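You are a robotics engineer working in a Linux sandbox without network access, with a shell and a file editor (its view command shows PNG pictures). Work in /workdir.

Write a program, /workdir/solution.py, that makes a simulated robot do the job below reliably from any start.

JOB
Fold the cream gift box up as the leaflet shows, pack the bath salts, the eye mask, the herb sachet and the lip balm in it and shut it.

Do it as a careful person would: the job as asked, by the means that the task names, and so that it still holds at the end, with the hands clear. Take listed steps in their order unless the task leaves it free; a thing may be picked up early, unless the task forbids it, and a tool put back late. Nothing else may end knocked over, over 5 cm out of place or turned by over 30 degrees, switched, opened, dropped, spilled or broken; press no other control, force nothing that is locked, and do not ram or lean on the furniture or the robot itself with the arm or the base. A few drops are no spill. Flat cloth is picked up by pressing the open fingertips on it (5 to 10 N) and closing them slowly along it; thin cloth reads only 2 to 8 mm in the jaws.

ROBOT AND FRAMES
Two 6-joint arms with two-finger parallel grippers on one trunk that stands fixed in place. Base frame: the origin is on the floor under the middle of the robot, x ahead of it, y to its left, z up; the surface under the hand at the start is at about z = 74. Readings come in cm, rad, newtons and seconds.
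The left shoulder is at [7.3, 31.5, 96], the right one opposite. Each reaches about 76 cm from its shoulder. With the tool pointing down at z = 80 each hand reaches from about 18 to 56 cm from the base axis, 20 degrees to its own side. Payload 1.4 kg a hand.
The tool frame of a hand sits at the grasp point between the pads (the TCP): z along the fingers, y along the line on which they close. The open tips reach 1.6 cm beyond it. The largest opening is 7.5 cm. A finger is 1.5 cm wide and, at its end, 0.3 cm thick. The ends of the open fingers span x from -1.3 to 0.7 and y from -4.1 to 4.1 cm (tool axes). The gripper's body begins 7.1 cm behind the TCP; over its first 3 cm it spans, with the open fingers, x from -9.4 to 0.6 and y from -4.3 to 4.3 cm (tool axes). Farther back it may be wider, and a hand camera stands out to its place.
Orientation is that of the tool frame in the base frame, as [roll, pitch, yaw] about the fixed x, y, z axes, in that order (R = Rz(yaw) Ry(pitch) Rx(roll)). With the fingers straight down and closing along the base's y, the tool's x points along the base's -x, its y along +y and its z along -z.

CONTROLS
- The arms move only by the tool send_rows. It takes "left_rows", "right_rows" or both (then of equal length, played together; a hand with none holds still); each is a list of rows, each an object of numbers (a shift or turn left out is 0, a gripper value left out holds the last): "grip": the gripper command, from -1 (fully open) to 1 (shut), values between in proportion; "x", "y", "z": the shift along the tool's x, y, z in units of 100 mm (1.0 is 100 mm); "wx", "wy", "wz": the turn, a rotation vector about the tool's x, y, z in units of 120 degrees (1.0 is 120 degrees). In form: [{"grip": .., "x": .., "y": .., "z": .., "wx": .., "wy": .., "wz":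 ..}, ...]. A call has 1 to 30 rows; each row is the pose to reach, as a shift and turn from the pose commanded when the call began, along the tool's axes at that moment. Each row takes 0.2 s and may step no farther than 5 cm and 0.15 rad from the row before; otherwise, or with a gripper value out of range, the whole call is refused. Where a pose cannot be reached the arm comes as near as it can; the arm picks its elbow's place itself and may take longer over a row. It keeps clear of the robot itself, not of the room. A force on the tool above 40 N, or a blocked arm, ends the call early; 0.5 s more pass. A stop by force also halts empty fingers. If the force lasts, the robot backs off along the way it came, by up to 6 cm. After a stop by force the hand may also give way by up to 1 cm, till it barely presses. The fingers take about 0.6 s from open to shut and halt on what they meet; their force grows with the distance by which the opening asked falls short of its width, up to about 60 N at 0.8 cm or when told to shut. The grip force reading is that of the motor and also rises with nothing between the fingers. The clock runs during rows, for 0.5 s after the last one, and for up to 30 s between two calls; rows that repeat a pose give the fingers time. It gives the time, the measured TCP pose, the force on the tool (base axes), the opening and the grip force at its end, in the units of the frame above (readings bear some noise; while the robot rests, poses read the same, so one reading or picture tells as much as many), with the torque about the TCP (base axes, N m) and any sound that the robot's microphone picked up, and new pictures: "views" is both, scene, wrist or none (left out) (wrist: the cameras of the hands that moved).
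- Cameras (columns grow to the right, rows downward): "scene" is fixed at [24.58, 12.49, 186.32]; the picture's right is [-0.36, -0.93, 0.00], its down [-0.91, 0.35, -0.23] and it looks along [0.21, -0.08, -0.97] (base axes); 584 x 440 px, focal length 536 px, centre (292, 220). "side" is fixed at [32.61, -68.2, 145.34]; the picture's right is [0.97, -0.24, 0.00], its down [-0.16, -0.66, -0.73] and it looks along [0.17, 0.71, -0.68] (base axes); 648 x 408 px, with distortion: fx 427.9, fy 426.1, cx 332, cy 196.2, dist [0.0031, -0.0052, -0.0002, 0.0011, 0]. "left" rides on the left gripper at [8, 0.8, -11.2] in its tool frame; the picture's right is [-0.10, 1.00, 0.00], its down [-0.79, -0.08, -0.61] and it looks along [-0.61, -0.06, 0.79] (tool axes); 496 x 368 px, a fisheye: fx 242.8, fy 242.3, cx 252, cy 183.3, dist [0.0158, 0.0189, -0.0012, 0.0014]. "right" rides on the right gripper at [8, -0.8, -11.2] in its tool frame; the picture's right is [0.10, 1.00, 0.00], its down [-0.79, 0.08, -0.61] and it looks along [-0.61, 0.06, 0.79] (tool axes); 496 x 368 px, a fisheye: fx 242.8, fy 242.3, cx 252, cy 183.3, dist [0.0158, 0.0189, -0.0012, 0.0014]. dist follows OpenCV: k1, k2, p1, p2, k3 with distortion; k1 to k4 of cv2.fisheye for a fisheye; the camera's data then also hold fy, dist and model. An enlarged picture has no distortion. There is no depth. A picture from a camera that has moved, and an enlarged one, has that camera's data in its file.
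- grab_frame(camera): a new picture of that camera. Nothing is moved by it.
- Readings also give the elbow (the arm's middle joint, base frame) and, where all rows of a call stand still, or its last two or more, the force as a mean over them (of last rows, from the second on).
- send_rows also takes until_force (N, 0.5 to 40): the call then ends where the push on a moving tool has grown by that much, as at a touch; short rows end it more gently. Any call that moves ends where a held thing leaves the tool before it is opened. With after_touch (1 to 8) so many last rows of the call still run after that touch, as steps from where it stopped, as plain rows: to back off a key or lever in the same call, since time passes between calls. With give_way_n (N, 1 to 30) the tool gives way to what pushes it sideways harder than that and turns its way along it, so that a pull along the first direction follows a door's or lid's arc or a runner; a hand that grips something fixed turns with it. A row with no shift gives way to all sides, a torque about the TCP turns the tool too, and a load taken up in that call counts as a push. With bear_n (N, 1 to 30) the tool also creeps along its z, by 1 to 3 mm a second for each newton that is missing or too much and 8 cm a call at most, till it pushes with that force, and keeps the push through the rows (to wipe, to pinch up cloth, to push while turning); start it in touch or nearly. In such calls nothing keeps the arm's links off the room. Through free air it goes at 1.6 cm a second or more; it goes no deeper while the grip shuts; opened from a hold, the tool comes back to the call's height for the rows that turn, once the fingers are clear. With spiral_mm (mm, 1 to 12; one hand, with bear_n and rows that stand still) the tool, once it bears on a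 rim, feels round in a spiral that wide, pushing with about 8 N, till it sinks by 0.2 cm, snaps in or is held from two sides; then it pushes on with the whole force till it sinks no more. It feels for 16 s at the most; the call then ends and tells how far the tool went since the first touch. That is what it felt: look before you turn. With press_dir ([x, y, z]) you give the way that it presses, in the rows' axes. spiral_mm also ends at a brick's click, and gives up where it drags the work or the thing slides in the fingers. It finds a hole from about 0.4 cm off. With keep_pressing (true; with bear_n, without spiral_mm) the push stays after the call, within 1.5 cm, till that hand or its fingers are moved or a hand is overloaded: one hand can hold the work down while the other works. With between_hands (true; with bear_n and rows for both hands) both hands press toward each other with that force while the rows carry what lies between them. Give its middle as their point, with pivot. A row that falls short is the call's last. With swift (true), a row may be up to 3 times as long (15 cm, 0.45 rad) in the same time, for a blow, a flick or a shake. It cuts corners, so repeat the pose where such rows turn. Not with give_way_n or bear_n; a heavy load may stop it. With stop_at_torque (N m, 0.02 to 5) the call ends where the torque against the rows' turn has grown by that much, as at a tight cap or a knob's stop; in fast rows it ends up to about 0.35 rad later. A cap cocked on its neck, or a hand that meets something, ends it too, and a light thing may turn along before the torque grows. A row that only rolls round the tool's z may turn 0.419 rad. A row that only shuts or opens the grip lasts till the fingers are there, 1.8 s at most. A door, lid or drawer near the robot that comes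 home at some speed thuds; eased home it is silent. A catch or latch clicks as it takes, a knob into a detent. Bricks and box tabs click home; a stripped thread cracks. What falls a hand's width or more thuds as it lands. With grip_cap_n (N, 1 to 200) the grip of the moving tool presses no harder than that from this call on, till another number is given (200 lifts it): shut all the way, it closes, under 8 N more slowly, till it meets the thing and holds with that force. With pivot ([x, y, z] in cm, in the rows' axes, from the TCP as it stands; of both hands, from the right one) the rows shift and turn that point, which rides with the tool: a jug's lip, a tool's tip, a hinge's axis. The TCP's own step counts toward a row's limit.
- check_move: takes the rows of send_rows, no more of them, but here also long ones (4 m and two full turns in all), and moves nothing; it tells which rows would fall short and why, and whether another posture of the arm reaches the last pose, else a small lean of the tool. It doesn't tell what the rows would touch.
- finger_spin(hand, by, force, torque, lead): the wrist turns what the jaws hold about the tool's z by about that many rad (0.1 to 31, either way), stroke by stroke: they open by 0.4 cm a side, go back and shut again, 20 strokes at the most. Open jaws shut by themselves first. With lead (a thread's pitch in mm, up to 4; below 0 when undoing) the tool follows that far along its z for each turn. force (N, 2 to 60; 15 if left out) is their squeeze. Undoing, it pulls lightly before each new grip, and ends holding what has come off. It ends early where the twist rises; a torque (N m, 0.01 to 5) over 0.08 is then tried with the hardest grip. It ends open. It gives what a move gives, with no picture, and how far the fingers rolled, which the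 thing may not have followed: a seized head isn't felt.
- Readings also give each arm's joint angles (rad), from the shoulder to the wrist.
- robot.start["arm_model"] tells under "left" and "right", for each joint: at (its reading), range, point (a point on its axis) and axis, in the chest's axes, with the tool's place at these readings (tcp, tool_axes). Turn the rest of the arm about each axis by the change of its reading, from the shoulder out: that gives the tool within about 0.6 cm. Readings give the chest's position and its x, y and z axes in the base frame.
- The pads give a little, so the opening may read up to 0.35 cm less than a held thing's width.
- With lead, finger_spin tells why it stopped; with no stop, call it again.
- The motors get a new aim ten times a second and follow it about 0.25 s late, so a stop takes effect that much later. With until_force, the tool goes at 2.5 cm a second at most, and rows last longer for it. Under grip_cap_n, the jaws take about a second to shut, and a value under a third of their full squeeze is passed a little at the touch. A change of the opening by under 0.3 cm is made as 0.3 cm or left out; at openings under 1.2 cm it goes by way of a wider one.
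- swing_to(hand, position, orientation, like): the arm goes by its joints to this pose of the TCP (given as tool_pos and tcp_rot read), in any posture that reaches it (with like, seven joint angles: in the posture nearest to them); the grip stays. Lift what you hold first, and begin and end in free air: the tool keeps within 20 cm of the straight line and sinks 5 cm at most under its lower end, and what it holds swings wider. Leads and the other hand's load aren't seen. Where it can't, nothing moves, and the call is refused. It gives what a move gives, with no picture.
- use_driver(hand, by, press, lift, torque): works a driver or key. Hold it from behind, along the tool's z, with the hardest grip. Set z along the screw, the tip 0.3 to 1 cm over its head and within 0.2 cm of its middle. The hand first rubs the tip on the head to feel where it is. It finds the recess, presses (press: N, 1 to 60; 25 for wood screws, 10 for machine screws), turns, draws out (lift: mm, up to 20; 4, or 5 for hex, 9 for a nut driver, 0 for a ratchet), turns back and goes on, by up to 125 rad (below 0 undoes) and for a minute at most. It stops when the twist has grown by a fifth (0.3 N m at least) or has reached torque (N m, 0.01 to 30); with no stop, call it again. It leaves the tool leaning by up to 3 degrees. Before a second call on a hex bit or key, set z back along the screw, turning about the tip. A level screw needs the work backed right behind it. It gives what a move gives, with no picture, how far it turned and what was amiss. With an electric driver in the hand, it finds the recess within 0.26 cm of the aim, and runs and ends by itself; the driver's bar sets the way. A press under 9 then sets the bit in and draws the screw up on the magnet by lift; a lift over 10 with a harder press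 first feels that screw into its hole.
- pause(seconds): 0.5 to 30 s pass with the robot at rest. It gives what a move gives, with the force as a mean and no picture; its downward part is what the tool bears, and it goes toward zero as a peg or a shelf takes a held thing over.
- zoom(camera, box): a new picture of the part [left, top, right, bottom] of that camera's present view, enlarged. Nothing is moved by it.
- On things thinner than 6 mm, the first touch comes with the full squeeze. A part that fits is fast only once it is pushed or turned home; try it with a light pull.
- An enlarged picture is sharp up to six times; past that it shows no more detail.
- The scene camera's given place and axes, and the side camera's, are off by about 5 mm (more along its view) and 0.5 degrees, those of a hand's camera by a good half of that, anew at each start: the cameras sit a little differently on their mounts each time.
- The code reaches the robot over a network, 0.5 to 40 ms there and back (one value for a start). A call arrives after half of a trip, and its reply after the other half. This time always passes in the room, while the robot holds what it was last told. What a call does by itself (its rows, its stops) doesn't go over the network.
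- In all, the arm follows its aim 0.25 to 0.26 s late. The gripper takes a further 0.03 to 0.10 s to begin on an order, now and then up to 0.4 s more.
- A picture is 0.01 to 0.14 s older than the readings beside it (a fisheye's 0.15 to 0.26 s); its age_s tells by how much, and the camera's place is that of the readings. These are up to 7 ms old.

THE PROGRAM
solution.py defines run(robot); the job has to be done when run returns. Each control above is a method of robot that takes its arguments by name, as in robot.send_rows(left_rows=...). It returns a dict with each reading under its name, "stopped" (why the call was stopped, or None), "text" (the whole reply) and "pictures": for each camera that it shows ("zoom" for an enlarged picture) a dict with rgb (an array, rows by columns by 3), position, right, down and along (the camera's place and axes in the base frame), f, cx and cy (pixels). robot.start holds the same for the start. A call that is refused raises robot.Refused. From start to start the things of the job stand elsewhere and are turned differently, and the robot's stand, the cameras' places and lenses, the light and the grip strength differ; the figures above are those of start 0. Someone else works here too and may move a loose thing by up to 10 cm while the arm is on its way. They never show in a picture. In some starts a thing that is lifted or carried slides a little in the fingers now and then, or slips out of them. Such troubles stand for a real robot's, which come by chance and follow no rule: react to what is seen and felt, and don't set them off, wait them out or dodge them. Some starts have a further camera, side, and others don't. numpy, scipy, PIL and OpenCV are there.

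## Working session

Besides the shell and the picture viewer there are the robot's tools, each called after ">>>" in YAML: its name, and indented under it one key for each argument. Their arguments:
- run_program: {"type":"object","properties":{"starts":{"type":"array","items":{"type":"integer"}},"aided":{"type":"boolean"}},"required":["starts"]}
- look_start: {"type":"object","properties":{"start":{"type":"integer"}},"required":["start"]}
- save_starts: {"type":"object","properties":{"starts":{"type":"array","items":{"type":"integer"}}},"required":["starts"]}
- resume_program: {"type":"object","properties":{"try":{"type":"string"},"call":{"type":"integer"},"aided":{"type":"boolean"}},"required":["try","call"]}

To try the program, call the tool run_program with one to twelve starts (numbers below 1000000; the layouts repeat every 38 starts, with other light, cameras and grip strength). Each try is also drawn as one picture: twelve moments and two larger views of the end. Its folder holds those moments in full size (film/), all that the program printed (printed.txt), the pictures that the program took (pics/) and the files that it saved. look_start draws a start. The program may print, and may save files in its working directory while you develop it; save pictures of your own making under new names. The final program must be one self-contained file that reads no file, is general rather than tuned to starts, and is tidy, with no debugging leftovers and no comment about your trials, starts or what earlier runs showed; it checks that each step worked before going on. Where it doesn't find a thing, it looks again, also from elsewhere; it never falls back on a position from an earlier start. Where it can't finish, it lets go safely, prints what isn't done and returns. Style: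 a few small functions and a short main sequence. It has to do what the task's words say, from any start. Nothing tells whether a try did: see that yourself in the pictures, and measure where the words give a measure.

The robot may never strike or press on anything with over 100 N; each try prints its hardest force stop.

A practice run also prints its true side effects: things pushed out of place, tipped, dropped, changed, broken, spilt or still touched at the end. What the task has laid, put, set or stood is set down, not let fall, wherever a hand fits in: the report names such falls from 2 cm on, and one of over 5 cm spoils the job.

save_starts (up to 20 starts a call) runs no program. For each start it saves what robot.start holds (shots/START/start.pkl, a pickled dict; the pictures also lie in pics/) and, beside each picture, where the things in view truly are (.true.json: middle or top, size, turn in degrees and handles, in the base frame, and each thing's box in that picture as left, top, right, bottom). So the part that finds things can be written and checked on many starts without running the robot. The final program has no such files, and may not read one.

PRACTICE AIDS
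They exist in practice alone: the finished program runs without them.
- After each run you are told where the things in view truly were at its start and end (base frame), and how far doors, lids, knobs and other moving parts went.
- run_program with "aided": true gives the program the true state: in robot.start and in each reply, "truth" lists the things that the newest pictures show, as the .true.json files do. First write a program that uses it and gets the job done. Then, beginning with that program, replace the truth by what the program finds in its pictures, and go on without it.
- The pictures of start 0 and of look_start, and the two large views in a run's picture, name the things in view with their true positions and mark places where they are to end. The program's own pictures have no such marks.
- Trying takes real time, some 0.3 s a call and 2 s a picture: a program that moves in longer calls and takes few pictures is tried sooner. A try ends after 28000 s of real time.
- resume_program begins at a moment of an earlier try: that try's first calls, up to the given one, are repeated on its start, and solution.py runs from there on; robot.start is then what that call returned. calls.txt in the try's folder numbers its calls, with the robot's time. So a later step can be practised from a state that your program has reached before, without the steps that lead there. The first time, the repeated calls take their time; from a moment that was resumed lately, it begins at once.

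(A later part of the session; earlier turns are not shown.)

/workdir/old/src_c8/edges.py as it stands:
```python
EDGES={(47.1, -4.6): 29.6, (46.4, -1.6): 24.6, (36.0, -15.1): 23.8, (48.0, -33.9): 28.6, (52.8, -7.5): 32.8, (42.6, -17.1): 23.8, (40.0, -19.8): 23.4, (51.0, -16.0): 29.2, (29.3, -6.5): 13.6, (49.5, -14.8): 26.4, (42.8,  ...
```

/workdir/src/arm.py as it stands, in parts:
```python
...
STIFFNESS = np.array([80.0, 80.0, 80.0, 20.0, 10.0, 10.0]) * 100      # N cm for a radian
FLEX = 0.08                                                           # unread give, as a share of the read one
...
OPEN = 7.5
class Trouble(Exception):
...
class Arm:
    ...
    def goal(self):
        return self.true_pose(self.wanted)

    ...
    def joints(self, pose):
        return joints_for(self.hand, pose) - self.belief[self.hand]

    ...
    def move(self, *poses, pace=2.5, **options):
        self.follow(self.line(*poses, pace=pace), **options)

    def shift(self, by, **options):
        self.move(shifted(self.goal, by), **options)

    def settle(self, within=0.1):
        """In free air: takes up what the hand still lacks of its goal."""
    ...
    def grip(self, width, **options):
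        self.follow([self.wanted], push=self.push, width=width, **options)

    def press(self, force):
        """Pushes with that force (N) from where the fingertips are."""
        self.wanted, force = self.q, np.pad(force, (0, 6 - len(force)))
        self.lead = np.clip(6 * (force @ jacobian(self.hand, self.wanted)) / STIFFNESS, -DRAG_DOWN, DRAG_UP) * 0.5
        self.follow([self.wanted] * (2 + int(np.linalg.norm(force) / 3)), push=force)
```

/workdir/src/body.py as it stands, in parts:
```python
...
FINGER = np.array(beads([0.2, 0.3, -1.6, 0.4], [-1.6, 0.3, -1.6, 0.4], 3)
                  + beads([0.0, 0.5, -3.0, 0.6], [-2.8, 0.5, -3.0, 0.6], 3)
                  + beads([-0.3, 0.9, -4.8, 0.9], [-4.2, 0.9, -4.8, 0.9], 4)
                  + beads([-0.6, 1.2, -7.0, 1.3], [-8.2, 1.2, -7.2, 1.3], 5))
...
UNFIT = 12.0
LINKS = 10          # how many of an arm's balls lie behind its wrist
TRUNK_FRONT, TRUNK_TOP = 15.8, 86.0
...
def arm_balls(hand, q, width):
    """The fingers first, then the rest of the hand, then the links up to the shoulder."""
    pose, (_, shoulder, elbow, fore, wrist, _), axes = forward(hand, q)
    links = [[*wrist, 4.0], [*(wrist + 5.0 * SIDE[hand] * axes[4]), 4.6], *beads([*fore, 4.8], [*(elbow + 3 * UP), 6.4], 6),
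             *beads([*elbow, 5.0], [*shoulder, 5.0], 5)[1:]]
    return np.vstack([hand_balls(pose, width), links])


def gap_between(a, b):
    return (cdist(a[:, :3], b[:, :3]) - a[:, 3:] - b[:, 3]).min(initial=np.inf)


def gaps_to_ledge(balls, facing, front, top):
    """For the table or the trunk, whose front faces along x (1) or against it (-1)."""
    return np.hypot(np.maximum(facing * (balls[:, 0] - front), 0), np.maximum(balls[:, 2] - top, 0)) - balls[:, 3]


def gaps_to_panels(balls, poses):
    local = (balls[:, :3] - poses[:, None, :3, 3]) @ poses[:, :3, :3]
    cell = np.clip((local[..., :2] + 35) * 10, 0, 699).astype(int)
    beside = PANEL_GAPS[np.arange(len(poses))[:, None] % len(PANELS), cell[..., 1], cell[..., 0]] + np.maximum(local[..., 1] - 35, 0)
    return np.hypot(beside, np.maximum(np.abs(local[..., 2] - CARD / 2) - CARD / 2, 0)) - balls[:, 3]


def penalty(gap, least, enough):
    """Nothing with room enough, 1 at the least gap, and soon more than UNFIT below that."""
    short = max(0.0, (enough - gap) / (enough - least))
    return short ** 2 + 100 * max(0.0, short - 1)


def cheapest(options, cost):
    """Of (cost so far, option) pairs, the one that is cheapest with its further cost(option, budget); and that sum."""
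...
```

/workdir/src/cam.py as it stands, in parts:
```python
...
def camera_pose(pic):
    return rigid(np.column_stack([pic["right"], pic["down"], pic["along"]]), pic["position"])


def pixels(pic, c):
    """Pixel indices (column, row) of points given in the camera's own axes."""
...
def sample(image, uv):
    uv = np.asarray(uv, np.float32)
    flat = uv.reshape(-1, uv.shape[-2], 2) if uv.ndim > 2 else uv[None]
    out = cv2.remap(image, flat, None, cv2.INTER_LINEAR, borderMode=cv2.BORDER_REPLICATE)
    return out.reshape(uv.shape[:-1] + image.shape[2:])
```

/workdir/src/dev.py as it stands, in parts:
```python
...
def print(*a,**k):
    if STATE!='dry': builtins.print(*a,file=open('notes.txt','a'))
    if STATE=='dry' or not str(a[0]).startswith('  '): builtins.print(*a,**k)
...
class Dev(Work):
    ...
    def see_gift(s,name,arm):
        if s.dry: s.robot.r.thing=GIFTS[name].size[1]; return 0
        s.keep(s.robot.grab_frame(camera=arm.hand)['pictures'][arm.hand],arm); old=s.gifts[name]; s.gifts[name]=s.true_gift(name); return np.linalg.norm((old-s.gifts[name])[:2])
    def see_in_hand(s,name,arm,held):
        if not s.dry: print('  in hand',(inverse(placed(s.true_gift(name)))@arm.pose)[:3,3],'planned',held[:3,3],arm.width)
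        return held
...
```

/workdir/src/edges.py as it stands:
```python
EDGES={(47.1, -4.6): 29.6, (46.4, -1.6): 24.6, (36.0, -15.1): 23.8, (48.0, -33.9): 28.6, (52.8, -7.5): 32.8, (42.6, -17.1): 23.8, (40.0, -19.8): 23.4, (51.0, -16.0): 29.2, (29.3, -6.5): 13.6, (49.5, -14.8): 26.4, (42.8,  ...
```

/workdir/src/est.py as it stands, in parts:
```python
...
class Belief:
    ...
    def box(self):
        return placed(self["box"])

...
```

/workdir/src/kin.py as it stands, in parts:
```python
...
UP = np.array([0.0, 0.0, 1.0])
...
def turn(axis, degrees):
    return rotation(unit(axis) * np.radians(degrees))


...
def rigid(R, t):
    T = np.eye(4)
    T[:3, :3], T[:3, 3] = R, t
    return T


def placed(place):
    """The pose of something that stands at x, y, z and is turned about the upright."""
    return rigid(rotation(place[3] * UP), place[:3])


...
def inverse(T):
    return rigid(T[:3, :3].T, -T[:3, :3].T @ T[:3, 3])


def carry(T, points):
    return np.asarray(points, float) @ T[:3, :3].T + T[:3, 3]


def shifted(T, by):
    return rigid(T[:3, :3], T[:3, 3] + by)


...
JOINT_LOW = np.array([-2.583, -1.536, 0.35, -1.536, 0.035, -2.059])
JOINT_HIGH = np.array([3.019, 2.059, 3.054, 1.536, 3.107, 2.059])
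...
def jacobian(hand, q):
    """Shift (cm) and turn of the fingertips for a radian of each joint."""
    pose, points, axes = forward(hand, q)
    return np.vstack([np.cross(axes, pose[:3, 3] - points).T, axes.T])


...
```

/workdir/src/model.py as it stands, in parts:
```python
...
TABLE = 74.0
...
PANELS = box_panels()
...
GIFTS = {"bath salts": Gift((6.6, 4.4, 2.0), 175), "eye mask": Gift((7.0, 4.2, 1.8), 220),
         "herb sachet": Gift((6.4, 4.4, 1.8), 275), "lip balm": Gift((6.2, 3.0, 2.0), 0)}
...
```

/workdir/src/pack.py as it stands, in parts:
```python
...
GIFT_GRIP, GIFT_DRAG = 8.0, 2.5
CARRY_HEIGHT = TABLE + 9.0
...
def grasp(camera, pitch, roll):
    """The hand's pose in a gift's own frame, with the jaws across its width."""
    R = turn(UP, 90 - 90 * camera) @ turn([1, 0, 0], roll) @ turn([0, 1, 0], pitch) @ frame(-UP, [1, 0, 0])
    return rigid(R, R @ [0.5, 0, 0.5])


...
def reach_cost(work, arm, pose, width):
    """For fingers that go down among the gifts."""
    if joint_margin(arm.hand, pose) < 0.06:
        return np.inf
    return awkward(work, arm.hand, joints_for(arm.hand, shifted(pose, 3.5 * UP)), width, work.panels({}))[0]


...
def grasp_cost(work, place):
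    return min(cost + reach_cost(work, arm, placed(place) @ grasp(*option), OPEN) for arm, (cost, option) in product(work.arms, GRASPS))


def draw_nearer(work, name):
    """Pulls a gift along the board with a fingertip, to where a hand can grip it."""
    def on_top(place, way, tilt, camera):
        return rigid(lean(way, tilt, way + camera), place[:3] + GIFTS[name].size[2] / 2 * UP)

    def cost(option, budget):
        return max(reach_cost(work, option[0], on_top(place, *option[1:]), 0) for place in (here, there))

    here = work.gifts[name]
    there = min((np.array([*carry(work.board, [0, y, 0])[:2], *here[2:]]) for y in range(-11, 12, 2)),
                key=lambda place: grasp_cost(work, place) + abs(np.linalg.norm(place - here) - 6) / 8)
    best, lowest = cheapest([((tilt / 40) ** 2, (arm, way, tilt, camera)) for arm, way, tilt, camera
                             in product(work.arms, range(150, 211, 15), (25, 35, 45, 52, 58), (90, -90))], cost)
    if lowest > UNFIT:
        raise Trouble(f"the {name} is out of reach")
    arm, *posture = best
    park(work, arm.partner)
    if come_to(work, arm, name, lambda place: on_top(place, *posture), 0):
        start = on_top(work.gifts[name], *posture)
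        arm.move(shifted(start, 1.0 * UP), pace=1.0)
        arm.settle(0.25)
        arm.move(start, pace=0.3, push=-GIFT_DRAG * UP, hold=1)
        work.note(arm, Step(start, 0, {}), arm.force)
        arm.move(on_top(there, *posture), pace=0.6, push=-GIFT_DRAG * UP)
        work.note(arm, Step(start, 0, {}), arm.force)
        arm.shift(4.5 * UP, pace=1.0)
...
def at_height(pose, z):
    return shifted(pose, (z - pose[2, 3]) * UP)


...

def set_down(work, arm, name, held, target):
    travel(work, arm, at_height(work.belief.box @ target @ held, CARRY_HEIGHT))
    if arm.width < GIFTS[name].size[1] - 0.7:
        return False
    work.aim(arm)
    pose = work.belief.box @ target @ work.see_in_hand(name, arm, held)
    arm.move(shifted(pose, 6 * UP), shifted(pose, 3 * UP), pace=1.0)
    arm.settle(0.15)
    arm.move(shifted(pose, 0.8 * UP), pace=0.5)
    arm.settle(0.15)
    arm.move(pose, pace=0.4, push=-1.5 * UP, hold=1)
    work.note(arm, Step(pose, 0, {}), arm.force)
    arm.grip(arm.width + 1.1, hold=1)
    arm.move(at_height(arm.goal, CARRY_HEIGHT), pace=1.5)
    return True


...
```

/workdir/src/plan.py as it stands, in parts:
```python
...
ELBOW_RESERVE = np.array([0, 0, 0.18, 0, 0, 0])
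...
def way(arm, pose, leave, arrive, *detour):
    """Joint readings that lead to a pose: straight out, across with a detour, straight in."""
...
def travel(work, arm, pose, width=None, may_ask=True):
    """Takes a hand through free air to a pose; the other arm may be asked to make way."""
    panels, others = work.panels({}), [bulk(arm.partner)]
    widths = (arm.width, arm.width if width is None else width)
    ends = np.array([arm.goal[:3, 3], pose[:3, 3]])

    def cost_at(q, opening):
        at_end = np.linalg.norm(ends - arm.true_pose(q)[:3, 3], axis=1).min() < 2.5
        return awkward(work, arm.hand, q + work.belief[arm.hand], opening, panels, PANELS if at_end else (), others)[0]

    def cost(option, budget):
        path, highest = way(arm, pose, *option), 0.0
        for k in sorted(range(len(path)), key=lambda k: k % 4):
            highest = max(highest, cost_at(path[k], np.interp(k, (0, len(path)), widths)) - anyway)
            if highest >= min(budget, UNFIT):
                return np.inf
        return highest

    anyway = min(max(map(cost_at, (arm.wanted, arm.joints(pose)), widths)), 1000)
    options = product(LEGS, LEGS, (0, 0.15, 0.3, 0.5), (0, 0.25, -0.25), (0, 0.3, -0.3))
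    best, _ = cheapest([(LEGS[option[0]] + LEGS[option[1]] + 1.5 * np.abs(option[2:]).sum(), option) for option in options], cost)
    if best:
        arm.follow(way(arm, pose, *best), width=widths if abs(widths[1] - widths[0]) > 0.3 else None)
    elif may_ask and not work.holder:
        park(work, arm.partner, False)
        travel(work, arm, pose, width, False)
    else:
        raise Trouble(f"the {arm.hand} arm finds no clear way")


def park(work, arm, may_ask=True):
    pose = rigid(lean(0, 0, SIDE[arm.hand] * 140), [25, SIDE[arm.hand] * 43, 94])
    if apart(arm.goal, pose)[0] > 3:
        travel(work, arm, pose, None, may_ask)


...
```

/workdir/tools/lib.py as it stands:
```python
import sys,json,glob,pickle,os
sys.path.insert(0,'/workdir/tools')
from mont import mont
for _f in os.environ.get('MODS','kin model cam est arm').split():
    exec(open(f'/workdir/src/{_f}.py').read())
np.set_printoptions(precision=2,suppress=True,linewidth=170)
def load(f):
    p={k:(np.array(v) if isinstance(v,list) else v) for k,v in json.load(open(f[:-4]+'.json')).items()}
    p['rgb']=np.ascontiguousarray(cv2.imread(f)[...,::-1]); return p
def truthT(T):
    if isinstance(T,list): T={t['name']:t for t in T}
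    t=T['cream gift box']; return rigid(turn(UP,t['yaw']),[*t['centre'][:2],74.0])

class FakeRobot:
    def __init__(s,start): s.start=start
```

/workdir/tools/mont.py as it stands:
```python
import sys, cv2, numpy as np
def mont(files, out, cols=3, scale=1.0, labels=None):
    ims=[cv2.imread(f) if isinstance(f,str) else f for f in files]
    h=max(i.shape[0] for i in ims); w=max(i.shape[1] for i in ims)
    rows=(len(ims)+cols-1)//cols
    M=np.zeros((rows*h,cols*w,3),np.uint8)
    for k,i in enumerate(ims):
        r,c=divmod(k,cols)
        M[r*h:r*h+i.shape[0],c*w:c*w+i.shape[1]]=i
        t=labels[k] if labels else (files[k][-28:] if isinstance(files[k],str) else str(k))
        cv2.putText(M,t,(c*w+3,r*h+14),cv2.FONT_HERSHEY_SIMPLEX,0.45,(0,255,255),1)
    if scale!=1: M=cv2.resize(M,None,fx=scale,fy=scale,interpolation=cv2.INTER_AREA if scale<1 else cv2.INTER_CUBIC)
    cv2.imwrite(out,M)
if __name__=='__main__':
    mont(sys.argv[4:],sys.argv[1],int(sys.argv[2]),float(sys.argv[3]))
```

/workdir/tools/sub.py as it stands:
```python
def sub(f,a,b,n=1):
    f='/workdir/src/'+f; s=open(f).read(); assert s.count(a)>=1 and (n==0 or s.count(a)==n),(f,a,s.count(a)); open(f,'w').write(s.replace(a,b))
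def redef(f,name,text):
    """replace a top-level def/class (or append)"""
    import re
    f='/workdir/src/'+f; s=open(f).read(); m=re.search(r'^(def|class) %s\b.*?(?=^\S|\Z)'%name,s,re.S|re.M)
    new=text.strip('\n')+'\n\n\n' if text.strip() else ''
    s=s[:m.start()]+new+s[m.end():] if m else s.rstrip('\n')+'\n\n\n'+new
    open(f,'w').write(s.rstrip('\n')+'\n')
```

```bash
cd /workdir; for d in runs/082*; do echo $d; cut -c1-170 $d/notes.txt; done
```

```text
runs/082_start13
skip 0
left [ 10. -11.  39. -60. -12.  18.] [-0.07  0.21  0.06]
right [ 15.  49. -67.  81.  76.   4.] [-0.23  0.11 -0.45]
== begin call 20 t=44 real 30 box [43.2, -8.8, 74.1] -178.0 0 
  aim 0.99 [-0.1   0.05  0.2 ]
  slid True [  40.    -10.     74.   -178.01] [  41.2    -9.8    74.   -177.01]
== home call 30 t=57 real 47 box [41.2, -9.8, 74.2] -177.0 0 
   herb sachet (3.7, -2.7) left [-0.26  0.   -0.97] [1. 0. 0.]
  aim 0.87 [0.06 0.07 0.06]
  in hand [ 0.55  0.27 -0.13] planned [ 0.35  0.   -0.61] 4.29
   48  [ 4.47 -2.97  1.09] lack [-0.41  0.27 -0.5 ] F [-1.5  1.9  5.7]
   lip balm (-3.7, -2.7) left [-0.5   0.   -0.87] [1. 0. 0.]
  aim 1.00 [-0.2  -0.11  0.31]
  in hand [ 0.8   0.35 -0.2 ] planned [ 0.18  0.   -0.68] 2.94
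   70  [-3.33 -2.6   1.19] lack [-0.19 -0.1  -0.57] F [0.5 0.  6.2]
   76  [-26.91 -30.46   2.94] lack [-0.43  0.17  0.07] F [ 0.1 -0.4  3.7]
   77  [-14.24 -26.09   1.77] lack [-1.16  0.37  1.23] F [ 6.6 -0.2 -0.6]
  drawn eye mask [67.   21.8  76.1   1.94] [55.3  16.64 76.1   1.94] [67.1  21.8  76.1   1.94] [180, 25, 90]
   83  [-27.   -30.47   2.91] lack [-0.44  0.19  0.09] F [-6.2 -0.3  4.4]
   84  [-14.36 -26.05   1.74] lack [-1.04  0.33  1.26] F [ 3.7 -0.7 -1.1]
  drawn eye mask [67.1  21.8  76.1   1.94] [55.3  16.64 76.1   1.94] [67.1  21.8  76.1   1.94] [180, 25, 90]
   92  [-26.97 -30.01   2.89] lack [-0.47 -0.28  0.11] F [-2.6  0.5  4.3]
   93  [-14.37 -25.96   1.67] lack [-1.03  0.24  1.33] F [ 7.7 -1.4 -2.2]
  drawn eye mask [67.1  21.8  76.1   1.94] [55.3  16.64 76.1   1.94] [67.1  21.8  76.1   1.94] [180, 25, 90]
   99  [-27.21 -30.24   2.87] lack [-0.23 -0.05  0.13] F [-0.2 -0.7  4.9]
   100  [-14.39 -26.08   1.82] lack [-1.    0.36  1.18] F [ 4.4 -1.1 -1.6]
  drawn eye mask [67.1  21.8  76.1   1.94] [55.3  16.64 76.1   1.94] [67.   21.8  76.1   1.95] [180, 25, 90]
   106  [-26.89 -30.33   2.89] lack [-0.44  0.03  0.11] F [-5.4 -0.4  4.1]
   107  [-14.32 -26.13   1.68] lack [-1.08  0.41  1.32] F [ 4.7  0.  -1.7]
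  drawn eye mask [67.   21.8  76.1   1.95] [55.3  16.64 76.1   1.95] [67.1  21.8  76.1   1.95] [180, 25, 90]
   116  [-26.77 -30.22   2.89] lack [-0.66 -0.07  0.11] F [-7.9  0.5  3.6]
   117  [-14.3  -26.1    1.86] lack [-1.09  0.37  1.14] F [ 5.  -0.3 -1.4]
  drawn eye mask [67.1  21.8  76.1   1.95] [55.3  16.64 76.1   1.95] [67.1  21.8  76.1   1.95] [180, 25, 90]
   123  [-27.15 -30.24   2.94] lack [-0.29 -0.05  0.06] F [-5.6 -0.2  3.5]
   124  [-14.39 -25.91   1.66] lack [-1.    0.18  1.35] F [ 6.  -2.  -2.4]
  drawn eye mask [67.1  21.8  76.1   1.95] [55.3  16.64 76.1   1.95] [67.1  21.8  76.1   1.95] [180, 25, 90]
   130  [-27.22 -30.29   2.88] lack [-0.21  0.    0.12] F [-2.   1.   5.4]
   131  [-14.37 -26.1    1.7 ] lack [-1.02  0.38  1.31] F [ 6.1 -0.6 -2.8]
  drawn eye mask [67.1  21.8  76.1   1.95] [55.3  16.64 76.1   1.95] [67.1  21.8  76.1   1.95] [180, 25, 90]
   137  [-27.08 -30.19   2.91] lack [-0.35 -0.1   0.1 ] F [-5.2 -0.1  4.6]
   138  [-14.4  -26.01   1.77] lack [-1.    0.29  1.23] F [ 4.4 -0.9 -1.1]
  drawn eye mask [67.1  21.8  76.1   1.95] [55.3  16.64 76.1   1.95] [67.1  21.8  76.1   1.95] [180, 25, 90]
   146  [-26.99 -30.36   2.87] lack [-0.45  0.07  0.14] F [-6.4  0.8  4.3]
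   147  [-14.36 -26.14   1.79] lack [-1.03  0.42  1.22] F [ 6.4 -0.7 -2.5]
  drawn eye mask [67.1  21.8  76.1   1.95] [55.3  16.64 76.1   1.95] [67.1  21.8  76.1   1.95] [180, 25, 90]
   156  [-27.42 -30.     2.94] lack [-0.01 -0.29  0.06] F [-4.5  0.7  4.8]
   157  [-14.4  -25.83   1.73] lack [-1.    0.1   1.27] F [ 3.4  0.2 -2.3]
  drawn eye mask [67.1  21.8  76.1   1.95] [55.3  16.64 76.1   1.95] [67.   21.8  76.1   1.95] [180, 25, 90]
   163  [-26.86 -30.29   2.91] lack [-0.47 -0.01  0.1 ] F [-4.4  0.2  3.3]
   164  [-14.39 -25.91   1.79] lack [-1.01  0.19  1.21] F [ 4.8 -0.7 -2. ]
  drawn eye mask [67.   21.8  76.1   1.95] [55.3  16.64 76.1   1.95] [67.   21.8  76.1   1.95] [180, 25, 90]
TROUBLE the gifts don't get into the box
== trouble call 166 t=285 real 236 box [41.3, -9.8, 74.1] -177.0 0 b=1
runs/082_start16
skip 0
skip 2
left [  1.  17. -10.  11.  34. -27.] [ 0.13 -0.03  0.24]
right [  4. -13.  14. -19.  16.  45.] [ 0.11 -0.17 -0.03]
== begin call 17 t=38 real 25 box [45.7, -14.6, 74.1] 173.0 0 
  aim 0.99 [0.01 0.16 0.07]
  slid True [ 40.   -10.    74.   173.01] [ 41.3  -10.9   74.   177.01]
== home call 27 t=51 real 41 box [41.3, -10.9, 74.2] 177.0 0 
   eye mask (-3.7, -2.7) left [ 0.5  -0.   -0.87] [-1.  0.  0.]
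    [60.57 16.07 83.  ] margin [2.68 0.83 0.11 0.33 1.07 1.02] panel inner ball 44 14.0 table 9.9 things 6.8 trunk 32.6 other [np.float64(44.8)]
    [44.95 -8.39 83.  ] margin [2.17 1.13 0.69 0.75 1.17 1.34] panel floor ball 0 9.6 table 9.9 things 21.4 trunk 13.4 other [np.float64(21.5)]
    [60.57 16.07 83.  ] margin [2.68 0.83 0.11 0.33 1.07 1.02] panel inner ball 44 14.0 table 9.9 things 6.8 trunk 32.6 other [np.float64(44.8)]
    [44.95 -8.39 83.  ] margin [2.17 1.13 0.69 0.75 1.17 1.34] panel floor ball 0 9.6 table 9.9 things 21.4 trunk 13.4 other [np.float64(21.5)]
TROUBLE the left arm finds no clear way
== trouble call 37 t=71 real 60 box [41.3, -10.9, 74.2] 177.0 0 b=-1
runs/082_start24
skip 0
skip 1
skip 2
left [0. 0. 0. 0. 0. 0.] [0. 0. 0.]
right [ -9.  11. -23.  27. -14. -14.] [-0.03  0.17 -0.36]
== begin call 13 t=26 real 18 box [53.6, -25.0, 74.1] 148.0 0 
  aim 0.99 [-0.01  0.03  0.18]
  slid True [ 46.   -22.    74.   148.01] [ 47.4  -22.6   74.   153.01]
== home call 23 t=39 real 34 box [47.4, -22.6, 74.2] 153.0 0 
   bath salts (-3.7, -2.7) right [-0.67  0.   -0.74] [1. 0. 0.]
  aim 0.99 [ 0.18  0.06 -0.11]
  in hand [ 0.35 -0.07 -0.24] planned [ 0.04  0.   -0.71] 4.33
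   48  [-3.58 -2.98  0.91] lack [-0.08  0.28 -0.31] F [-1.9  0.   5. ]
   eye mask (3.7, -2.7) left [ 0.67 -0.   -0.74] [-1.  0.  0.]
    [57.6   8.24 83.  ] margin [2.78 0.81 0.12 0.3  0.82 0.76] panel inner ball 17 16.4 table 9.7 things 6.5 trunk 37.5 other [np.float64(46.8)]
    [ 45.33 -18.49  83.  ] margin [2.06 1.01 0.57 1.04 1.22 1.69] panel floor ball 0 9.4 table 9.7 things 19.4 trunk 13.6 other [np.float64(14.5)]
    [57.6   8.24 83.  ] margin [2.78 0.81 0.12 0.3  0.82 0.76] panel inner ball 17 16.4 table 9.7 things 6.5 trunk 37.5 other [np.float64(46.8)]
    [ 45.33 -18.49  83.  ] margin [2.06 1.01 0.57 1.04 1.22 1.69] panel floor ball 0 9.4 table 9.7 things 19.4 trunk 13.6 other [np.float64(14.5)]
TROUBLE the left arm finds no clear way
== trouble call 63 t=102 real 97 box [47.4, -22.6, 74.1] 153.0 0 
runs/082_start7
skip 0
skip 1
skip 2
left [0. 0. 0. 0. 0. 0.] [0. 0. 0.]
right [ 12. -24.  31. -37.  23.  -8.] [-0.06 -0.12  0.06]
== begin call 13 t=24 real 17 box [51.0, -16.0, 74.1] 176.0 0 
  aim 0.99 [0.11 0.04 0.06]
  slid True [ 40.   -10.    74.   176.01] [ 42.2  -10.6   74.   183.01]
== home call 23 t=39 real 37 box [42.2, -10.6, 74.2] -177.0 0 
   bath salts (3.7, -2.7) left [ 0.26 -0.   -0.97] [-1.  0.  0.]
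  aim 0.88 [-0.3  -1.   -0.45]
  in hand [-0.46  0.27 -0.9 ] planned [-0.35  0.   -0.61] 4.34
   43  [ 4.19 -2.77  0.42] lack [-0.13  0.07  0.27] F [ 3.4 -5.   3.6]
   eye mask (-3.7, -2.7) left [ 0.5  -0.   -0.87] [-1.  0.  0.]
  aim 0.84 [0.05 0.17 0.01]
  in hand [ 0.54  0.09 -0.59] planned [-0.18  0.   -0.68] 4.13
   63  [-3.86 -2.61  1.38] lack [ 0.35 -0.09 -0.87] F [-7.   6.2  6.5]
   lip balm (3.7, 3.6) left [ 0.67 -0.   -0.74] [-1.  0.  0.]
  aim 0.84 [-0.12 -0.2  -0.23]
  in hand [ 0.67  0.18 -0.55] planned [-0.04  0.   -0.71] 2.97
   85  [3.71 3.66 0.69] lack [ 0.02 -0.06 -0.09] F [-2.2  3.7  3.9]
   91  [-32.15 -35.     2.65] lack [-0.08  0.17  0.35] F [-1.6 -0.1  4.6]
   92  [-15.71 -29.49   1.53] lack [-1.14  0.26  1.47] F [ 3.8  0.5 -0.2]
  drawn herb sachet [71.9  26.2  76.1  -1.19] [56.96 19.53 76.1  -1.19] [71.7  26.2  76.1  -1.19] [165, 35, -90]
   99  [-31.69 -34.84   2.63] lack [-0.33 -0.    0.37] F [-3.7  0.8  4.9]
   100  [-15.56 -29.55   1.53] lack [-1.29  0.32  1.47] F [ 4.3 -1.2 -1.3]
  drawn herb sachet [71.7  26.2  76.1  -1.19] [56.96 19.53 76.1  -1.19] [71.5  26.1  76.1  -1.19] [165, 35, -90]
   106  [-31.35 -34.88   2.65] lack [-0.46  0.13  0.35] F [-6.4  0.4  5.3]
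   107  [-15.69 -29.46   1.43] lack [-1.17  0.23  1.57] F [ 4.9  0.  -2.2]
  drawn herb sachet [71.5  26.1  76.1  -1.19] [56.96 19.53 76.1  -1.19] [71.4  26.1  76.1  -1.19] [165, 35, -90]
   113  [-31.31 -34.78   2.65] lack [-0.41  0.02  0.35] F [-7.8 -0.4  4. ]
   114  [-15.6  -29.57   1.53] lack [-1.25  0.34  1.47] F [ 3.9 -0.4 -1.8]
  drawn herb sachet [71.4  26.1  76.1  -1.19] [56.96 19.53 76.1  -1.19] [71.2  26.   76.1  -1.19] [165, 35, -90]
   121  [-31.18 -34.91   2.66] lack [-0.34  0.24  0.34] F [ 1.2 -0.8  4.2]
   122  [-15.55 -29.51   1.4 ] lack [-1.3   0.29  1.6 ] F [ 5.6  0.2 -1. ]
  drawn herb sachet [71.2  26.   76.1  -1.19] [56.96 19.53 76.1  -1.19] [71.   26.   76.1  -1.19] [165, 35, -90]
   128  [-30.98 -34.75   2.64] lack [-0.33  0.05  0.36] F [-8.2  1.4  4.9]
   129  [-15.5  -29.44   1.54] lack [-1.35  0.21  1.46] F [ 4.4 -1.3 -2.3]
  drawn herb sachet [71.   26.   76.1  -1.19] [56.96 19.53 76.1  -1.19] [70.8  25.9  76.1  -1.19] [165, 35, -90]
   135  [-30.75 -34.6    2.63] lack [-0.36 -0.01  0.37] F [-5.3  0.3  4.3]
   136  [-15.64 -29.48   1.47] lack [-1.21  0.25  1.53] F [ 3.6 -0.5 -0.7]
  drawn herb sachet [70.8  25.9  76.1  -1.19] [56.96 19.53 76.1  -1.19] [70.6  25.9  76.1  -1.19] [165, 35, -90]
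   142  [-30.98 -34.68   2.63] lack [0.07 0.06 0.37] F [ 4.5 -2.1  4.1]
   143  [-15.67 -29.61   1.43] lack [-1.18  0.39  1.57] F [ 3.7 -1.7 -2.1]
  drawn herb sachet [70.6  25.9  76.1  -1.19] [56.96 19.53 76.1  -1.19] [70.4  25.9  76.1  -1.19] [165, 35, -90]
   149  [-30.33 -34.61   2.66] lack [-0.38 -0.02  0.34] F [-2.7  1.   4.2]
   150  [-15.7  -29.45   1.37] lack [-1.15  0.22  1.63] F [ 4.1 -1.4 -2.9]
  drawn herb sachet [70.4  25.9  76.1  -1.19] [56.96 19.53 76.1  -1.19] [70.2 25.8 76.1 -1.2] [165, 35, -90]
   156  [-30.23 -34.39   2.63] lack [-0.27 -0.16  0.37] F [-7.  -1.   4.7]
   157  [-15.64 -29.51   1.4 ] lack [-1.22  0.29  1.6 ] F [ 4.7 -1.2 -2.2]
  drawn herb sachet [70.2 25.8 76.1 -1.2] [56.96 19.53 76.1  -1.2 ] [70.1 25.8 76.1 -1.2] [165, 35, -90]
   163  [-29.95 -34.6    2.65] lack [-0.45  0.04  0.35] F [-4.1  0.   3.6]
   164  [-15.68 -29.46   1.44] lack [-1.17  0.23  1.56] F [ 4.7 -0.4 -2.1]
  drawn herb sachet [70.1 25.8 76.1 -1.2] [56.96 19.53 76.1  -1.2 ] [69.9 25.8 76.1 -1.2] [165, 35, -90]
TROUBLE the gifts don't get into the box
== trouble call 166 t=293 real 265 box [42.2, -10.7, 74.1] -176.0 0 b=1
```

```bash
cd /workdir && export OMP_NUM_THREADS=1 OPENBLAS_NUM_THREADS=1 && python3 - <<'E'
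import sys; sys.path.insert(0,'tools')
from sub import *
redef('plan.py','awkward','''
def crowding(work, balls, room, panels, touching, others, budget=np.inf):
    """What speaks against an arm's place, for what is near it."""
    gap = min(gaps_to_ledge(room, 1, TRUNK_FRONT, TRUNK_TOP).min() - 0.5, gap_between(balls[:-LINKS], balls[-1:]),
              *(gap_between(room, other) for other in others))
    cost = penalty(gap - work.caution, 1.0, 3.5) + penalty(gap_between(balls, work.things), 0.7, 2.5)
    if cost > budget:
        return np.inf
    gaps, table = gaps_to_panels(balls, panels), gaps_to_ledge(balls, -1, work.edge, TABLE)
    fingers = np.arange(len(balls)) < 2 * len(FINGER)
    gaps[np.resize([name in touching for name in PANELS], len(gaps))] += 0.7 + 0.7 * fingers
    return cost + penalty(min(gaps.min(), (table + fingers).min()), 0.3, 1.3)


def awkward(work, hand, q, width, panels, touching=(), others=(), push=None, budget=np.inf):
    """What speaks against a posture (infinite if it can't be taken or is over budget), and the room that it takes up."""
    read = q - work.belief[hand]
    aim = read if push is None else read + push @ jacobian(hand, q)[:3] * (1 + FLEX) / STIFFNESS
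    margin = np.min([read - JOINT_LOW - ELBOW_RESERVE, JOINT_HIGH - read, aim - JOINT_LOW, JOINT_HIGH - aim + 0.03]
                    / np.array([1, 1, 1.7, 1, 1, 0.8]))
    cost = penalty(margin, 0.04, 0.25)
    if margin < 0.01 or cost > budget:
        return np.inf, None
    balls = arm_balls(hand, q, width)
    room = np.vstack([balls, arm_balls(hand, aim, width)])
    return cost + crowding(work, balls, room, panels, touching, others, budget - cost), room
''')
sub('plan.py','''        return awkward(work, arm.hand, q + work.belief[arm.hand], opening, panels, PANELS if at_end else (), others)[0]
''','''        balls = arm_balls(arm.hand, q + work.belief[arm.hand], opening)
        return crowding(work, balls, balls, panels, PANELS if at_end else (), others)
''')
sub('plan.py','''        path, highest = way(arm, pose, *option), 0.0
''','''        path, highest = way(arm, pose, *option), 0.0
        slack = np.minimum(path - JOINT_LOW - ELBOW_RESERVE, JOINT_HIGH - path)
        if np.any(slack.min(0) < np.minimum(spare, 0.06) - 0.01):
            return np.inf
''')
sub('plan.py','''    anyway = min(max(map(cost_at, (arm.wanted, arm.joints(pose)), widths)), 1000)
''','''    postures = (arm.wanted, arm.joints(pose))
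    anyway, spare = max(map(cost_at, postures, widths)), np.minimum(postures - JOINT_LOW - ELBOW_RESERVE, JOINT_HIGH - postures).min(0)
''')
redef('pack.py','draw_nearer','''
def draw_nearer(work, name):
    """Takes a far gift by its ends and brings it along the board to where a hand can grip its sides."""
    def cost(option, budget):
        return max(reach_cost(work, option[0], placed(place) @ option[1], OPEN) for place in (here, there))

    here = work.gifts[name]
    there = min((np.array([*carry(work.board, [0, y, 0])[:2], *here[2:]]) for y in range(-11, 12, 2)),
                key=lambda place: grasp_cost(work, place) + abs(np.linalg.norm(place - here) - 6) / 8)
    best, lowest = cheapest([((pitch / 35) ** 2 + (roll / 8) ** 2, (arm, rigid(turn(UP, 90), 0.1 * UP) @ grasp(camera, pitch, roll)))
                             for arm, camera, pitch, roll in product(work.arms, (1, -1), (15, 30, 42, 51), (0, 7, -7))], cost)
    if lowest > UNFIT:
        raise Trouble(f"the {name} is out of reach")
    arm, held = best
    if pick(work, arm, name, held, GIFTS[name].size[0]):
        lower(arm, placed(there) @ held, 3.5)
        work.gifts[name] = there
''')
redef('pack.py','come_to','')
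redef('pack.py','pick','''
def pick(work, arm, name, held, width):
    """Comes over a gift, following it if it has been moved, and takes it up. Tells whether it is in the hand."""
    park(work, arm.partner)
    for _ in range(3):
        if reach_cost(work, arm, placed(work.gifts[name]) @ held, OPEN) > UNFIT:
            return False
        travel(work, arm, shifted(placed(work.gifts[name]) @ held, 3.5 * UP), min(width + 2.6, OPEN))
        if work.see_gift(name, arm) < 1.5:
            break
    pose = placed(work.gifts[name]) @ held
    arm.move(shifted(pose, 2.5 * UP), pace=1.0)
    arm.settle(0.12)
    arm.move(pose, pace=0.6)
    arm.settle(0.25)
    arm.grip(0, hold=4, grip_cap_n=GIFT_GRIP)
    gripped = abs(arm.width - width) < 0.6
    if not gripped:
        arm.grip(OPEN)
    arm.shift(3.5 * UP, pace=1.2)
    return gripped and abs(arm.width - width) < 0.6


def lower(arm, pose, height):
    """Comes down from that height, sets a gift down, lets go of it and rises again."""
    arm.move(shifted(pose, height * UP), shifted(pose, 3 * UP), pace=1.0)
    arm.settle(0.15)
    arm.move(shifted(pose, 0.8 * UP), pace=0.5)
    arm.settle(0.15)
    arm.move(pose, pace=0.4, push=-1.5 * UP, hold=1)
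    arm.press(0 * UP)
    arm.grip(min(arm.width + 1.6, OPEN), hold=1, grip_cap_n=200)
    arm.shift(height * UP, pace=1.2)
''')
redef('pack.py','set_down','''
def put_in(work, arm, name, held, target):
    """Tells whether the gift got into the box."""
    arm.move(arm.goal @ rigid(np.eye(3), (CARRY_HEIGHT - arm.goal[2, 3]) / arm.goal[2, 2] * UP), pace=1.5)
    travel(work, arm, at_height(work.belief.box @ target @ held, CARRY_HEIGHT))
    if arm.width < GIFTS[name].size[1] - 0.7:
        return False
    work.aim(arm)
    lower(arm, work.belief.box @ target @ work.see_in_hand(name, arm, held), 7.5)
    return True
''')
sub('pack.py','''        park(work, arm.partner)
        if pick(work, arm, name, held) and set_down(''','''        if pick(work, arm, name, held, GIFTS[name].size[1]) and put_in(''')
E
cat tools/t10.py; cat > /tmp/a.py <<'E'
exec(open('/workdir/tools/lib.py').read())
L=[]
for s in range(38):
    p=load(f'shots/{s}/pics/000_scene.png'); 
    for f in glob.glob(f'shots/{s}/pics/*.true.json'):
        for t in json.load(open(f))['things']:
            if 'leaf' in t['name']: print(s,f[-18:],t)
    if s%4: continue
    g=np.stack(np.meshgrid(np.arange(0,120,.5),np.arange(-70,70,.5),[74.0],indexing='ij'),-1)[:,:,0]
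    rgb=cv2.GaussianBlur(p['rgb'].astype(np.float32),(0,0),.7); R=sample(rgb,pixels(p,carry(inverse(camera_pose(p)),g)))
    wm=(R[...,0]-R[...,2])/(R.mean(2)+10)
    L.append(np.vstack([R[...,::-1].astype(np.uint8),cv2.applyColorMap(np.clip((wm+.4)*280,0,255).astype(np.uint8),cv2.COLORMAP_TURBO)])); print(s,p['position'])
mont(L,'/tmp/m.png',5)
E
python3 /tmp/a.py
```

```text
from lib import *
# table edge along x for each start from the scene picture
out={}
ims=[]
for s in range(38):
    p=load(f'shots/{s}/pics/000_scene.png'); T=truthT(json.load(open(f'shots/{s}/pics/000_scene.true.json'))['things'])
    X,Y=np.meshgrid(np.arange(10,50,.2),np.arange(50,-60,-.5),indexing='ij'); P=np.stack([X,Y,X*0+74],-1)
    im=sample(p['rgb'],pixels(p,carry(np.linalg.inv(camera_pose(p)),P.reshape(-1,3)).reshape(P.shape))).astype(float)
    g=np.linalg.norm(im[4:]-im[:-4],axis=2); sc=np.percentile(g,45,axis=1); k=np.nonzero((sc>max(.22*sc.max(),9))&(X[2:-2,0]<41))[0].max(); k=k-5+sc[k-5:k+1].argmax()
    out[tuple(T[:2,3].round(1).tolist())]=round(float(X[k+2,0]),1); print(s,X[k+2,0].round(1),end=' | ')
    im=im.astype(np.uint8)[::-1,:,::-1].copy(); im[len(im)-1-k-2,::6]=(0,0,255); ims.append(cv2.resize(im,None,fx=.8,fy=.6))
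open('src/edges.py','w').write(f'EDGES={out}\n'); mont(ims,'v/a.png',7,1,[str(i) for i in range(38)])
0 [ 24.58  12.49 186.32]
4 [ 29.67  -0.69 179.67]
8 [ 58.95  -4.19 181.81]
12 [ 29.4  -33.93 174.28]
16 [ 25.36  28.62 185.58]
20 [  3.88 -18.36 216.01]
24 [ 50.24   6.99 191.68]
28 [ 21.64  -3.34 176.67]
32 [ 24.26   4.27 184.53]
36 [ 33.05   1.99 178.09]
```

View /tmp/m.png

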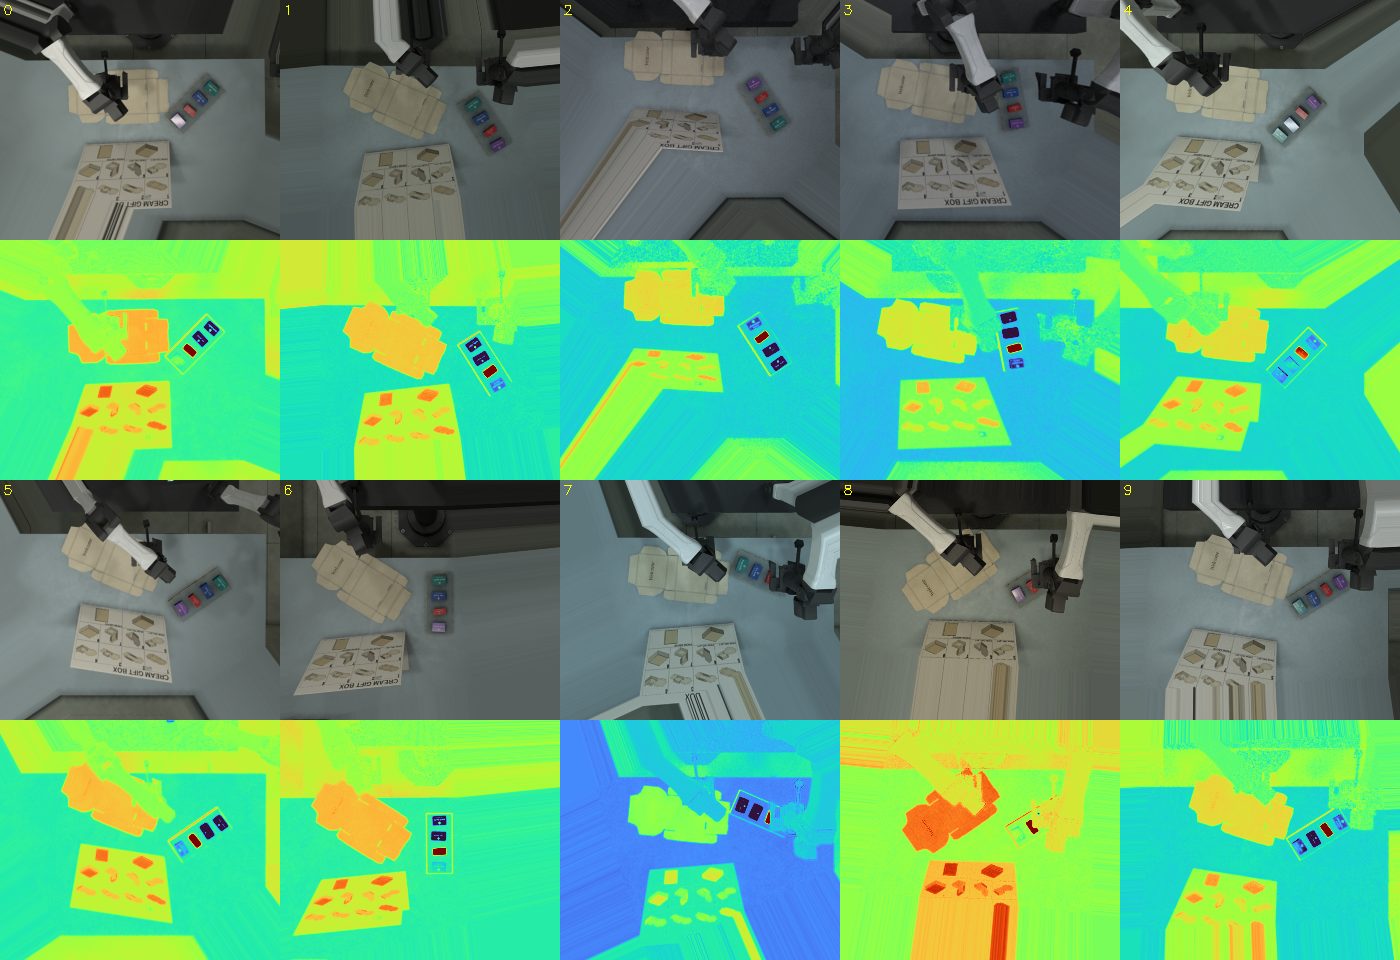

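```bash
cd /workdir && export OMP_NUM_THREADS=1 OPENBLAS_NUM_THREADS=1 && cat > /tmp/a.py <<'E'
exec(open('/workdir/tools/lib.py').read()); exec(open('/workdir/src/edges.py').read())
def feat(rgb):
    l=np.log(rgb+6.); return np.stack([l[...,0]-l[...,2],l[...,1]-(l[...,0]+l[...,2])/2,l.mean(-1)],-1)
R={}
for s in range(38):
  T={}
  for f in glob.glob(f'shots/{s}/pics/*.true.json'): T.update({t['name']:t for t in json.load(open(f))['things']})
  B=truthT(T); edge=EDGES[tuple(B[:2,3].round(1).tolist())]
  for cam in ('scene','left','right'):
    p=load(f'shots/{s}/pics/000_{cam}.png'); F=feat(cv2.GaussianBlur(p['rgb'].astype(np.float32),(0,0),.7)).astype(np.float32)
    def at(P):
        uv=pixels(p,carry(inverse(camera_pose(p)),P)); ok=np.all((uv>3)&(uv<np.array(F.shape[1::-1])-3),1)
        if cam!='scene': ok&=(uv[:,1]<150)&(np.hypot(*(uv-[248,184]).T)<230)
        return sample(F,uv)[ok]
    t=at(np.array([[x,y,74] for x in np.arange(edge+3,edge+32) for y in np.arange(-55,55.)]))
    if len(t)<100: continue
    k=np.argsort(t[:,0]); tb=np.median(t[k[len(k)//10:len(k)*4//10]],0)
    c='s' if cam=='scene' else 'h'
    R.setdefault(c+'table',[]).append(tb)
    v=at(carry(B,[[x,y,.3] for x in np.arange(-7,7.) for y in np.arange(-16,28.)]))
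    if len(v)>50: R.setdefault(c+'card',[]).append(np.median(v[v[:,0]>np.percentile(v[:,0],60)],0)-tb)
    for n in GIFTS:
        v=at(carry(rigid(turn(UP,T[n]['yaw']),T[n]['centre']),[[x,y,1] for x in np.arange(-1.6,1.7,.2) for y in np.arange(-.8,.9,.2)]))
        if len(v)>50 and c=='s': R.setdefault(c+n,[]).append(np.median(v,0)-tb)
for k,v in R.items(): print(k,len(v),*np.percentile(v,[0,10,50,90,100],axis=0).T)
for n in GIFTS:
    v=np.array(R['s'+n]); print(n,' '.join(f'{np.degrees(np.arctan2(a[1],a[0]))%360:.0f}/{np.hypot(*a[:2]):.2f}' for a in v))
E
python3 /tmp/a.py; grep -rl leaflet runs/*/printed.txt | head -3; python3 - <<'E'
import pickle,glob
seen=set()
for f in sorted(glob.glob('/workdir/runs/0[3-9]*/log.pkl')):
    st=f.split('start')[1][:2]
    if st in seen: continue
    try: d=pickle.load(open(f,'rb'))
    except Exception: continue
    for r in d['log'] if isinstance(d,dict) else []:
        t=[t for t in r.get('truth',[]) if 'leaf' in t['name']]
        if t: print(f,t); seen.add(st); break
E
```

```text
stable 38 [-0.26 -0.18 -0.08  0.01  0.13] [0.02 0.03 0.05 0.07 0.09] [4.22 4.58 4.74 4.86 4.93]
scard 38 [0.2  0.28 0.3  0.3  0.31] [0.01 0.01 0.01 0.02 0.04] [0.11 0.12 0.21 0.31 0.73]
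sbath salts 38 [-0.81 -0.61 -0.38  0.11  0.13] [-0.02 -0.02  0.23  0.35  0.44] [-1.28 -0.72 -0.37  0.07  0.54]
seye mask 38 [-0.85 -0.67 -0.5  -0.02  0.16] [-0.12 -0.12 -0.11 -0.05 -0.01] [-1.09 -0.71 -0.47 -0.17  0.5 ]
sherb sachet 38 [-0.19 -0.14 -0.09  0.09  0.11] [-0.48 -0.45 -0.41 -0.04 -0.01] [-1.15 -0.5  -0.25  0.13  0.75]
slip balm 38 [0.09 0.59 0.96 1.07 1.15] [-0.55 -0.47 -0.4  -0.27 -0.03] [-0.93 -0.64 -0.46 -0.15  0.53]
htable 71 [-0.26 -0.18 -0.09  0.01  0.08] [0.02 0.04 0.05 0.07 0.08] [4.49 4.73 4.89 5.08 5.19]
hcard 45 [0.03 0.27 0.28 0.29 0.3 ] [0.   0.   0.01 0.01 0.01] [0.03 0.1  0.23 0.35 0.56]
bath salts 148/0.44 348/0.09 151/0.73 148/0.50 148/0.46 147/0.42 150/0.68 146/0.41 147/0.47 152/0.92 152/0.27 149/0.57 149/0.58 147/0.43 149/0.24 151/0.41 142/0.10 356/0.12 149/0.58 348/0.13 151/0.78 148/0.42 148/0.28 149/0.44 148/0.46 149/0.51 146/0.40 348/0.11 150/0.58 151/0.85 150/0.68 148/0.54 352/0.12 150/0.46 143/0.13 149/0.60 139/0.12 353/0.13
eye mask 196/0.45 338/0.10 193/0.50 191/0.57 193/0.51 193/0.50 232/0.07 195/0.46 193/0.49 187/0.85 192/0.45 191/0.56 191/0.57 194/0.51 200/0.33 196/0.41 290/0.06 191/0.55 191/0.57 198/0.34 189/0.72 193/0.51 192/0.54 192/0.55 195/0.49 191/0.56 194/0.49 189/0.67 190/0.60 188/0.79 188/0.70 192/0.52 358/0.16 191/0.53 202/0.27 191/0.58 195/0.43 329/0.07
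herb sachet 308/0.11 257/0.32 255/0.32 257/0.43 256/0.42 257/0.43 254/0.50 258/0.41 258/0.42 252/0.47 244/0.45 257/0.38 257/0.43 257/0.43 254/0.44 268/0.16 253/0.40 256/0.43 258/0.39 259/0.27 252/0.44 257/0.42 343/0.10 255/0.47 263/0.21 256/0.43 258/0.42 338/0.10 353/0.11 253/0.48 343/0.12 257/0.45 272/0.17 256/0.46 264/0.24 344/0.11 258/0.43 256/0.44
lip balm 336/0.74 336/0.81 335/0.71 336/1.13 336/1.13 336/1.08 336/1.26 337/1.07 337/1.06 334/1.22 335/0.86 336/1.18 336/1.05 336/1.05 337/0.76 335/0.53 335/0.60 337/1.04 337/1.05 336/0.94 338/0.88 336/0.88 337/1.16 335/1.12 336/0.94 338/0.92 337/1.01 334/1.26 341/0.09 336/1.17 336/1.15 337/1.05 335/0.58 336/1.14 336/0.76 337/1.17 336/0.98 335/0.67
/workdir/runs/038_start37/log.pkl [{'name': 'gift box leaflet', 'centre': [65.8, -8.9, 87.3], 'size': [42.0, 19.3, 26.5], 'yaw': -103.0, 'tilt': 0, 'foot_top_z': [74.0, 100.5]}]
```

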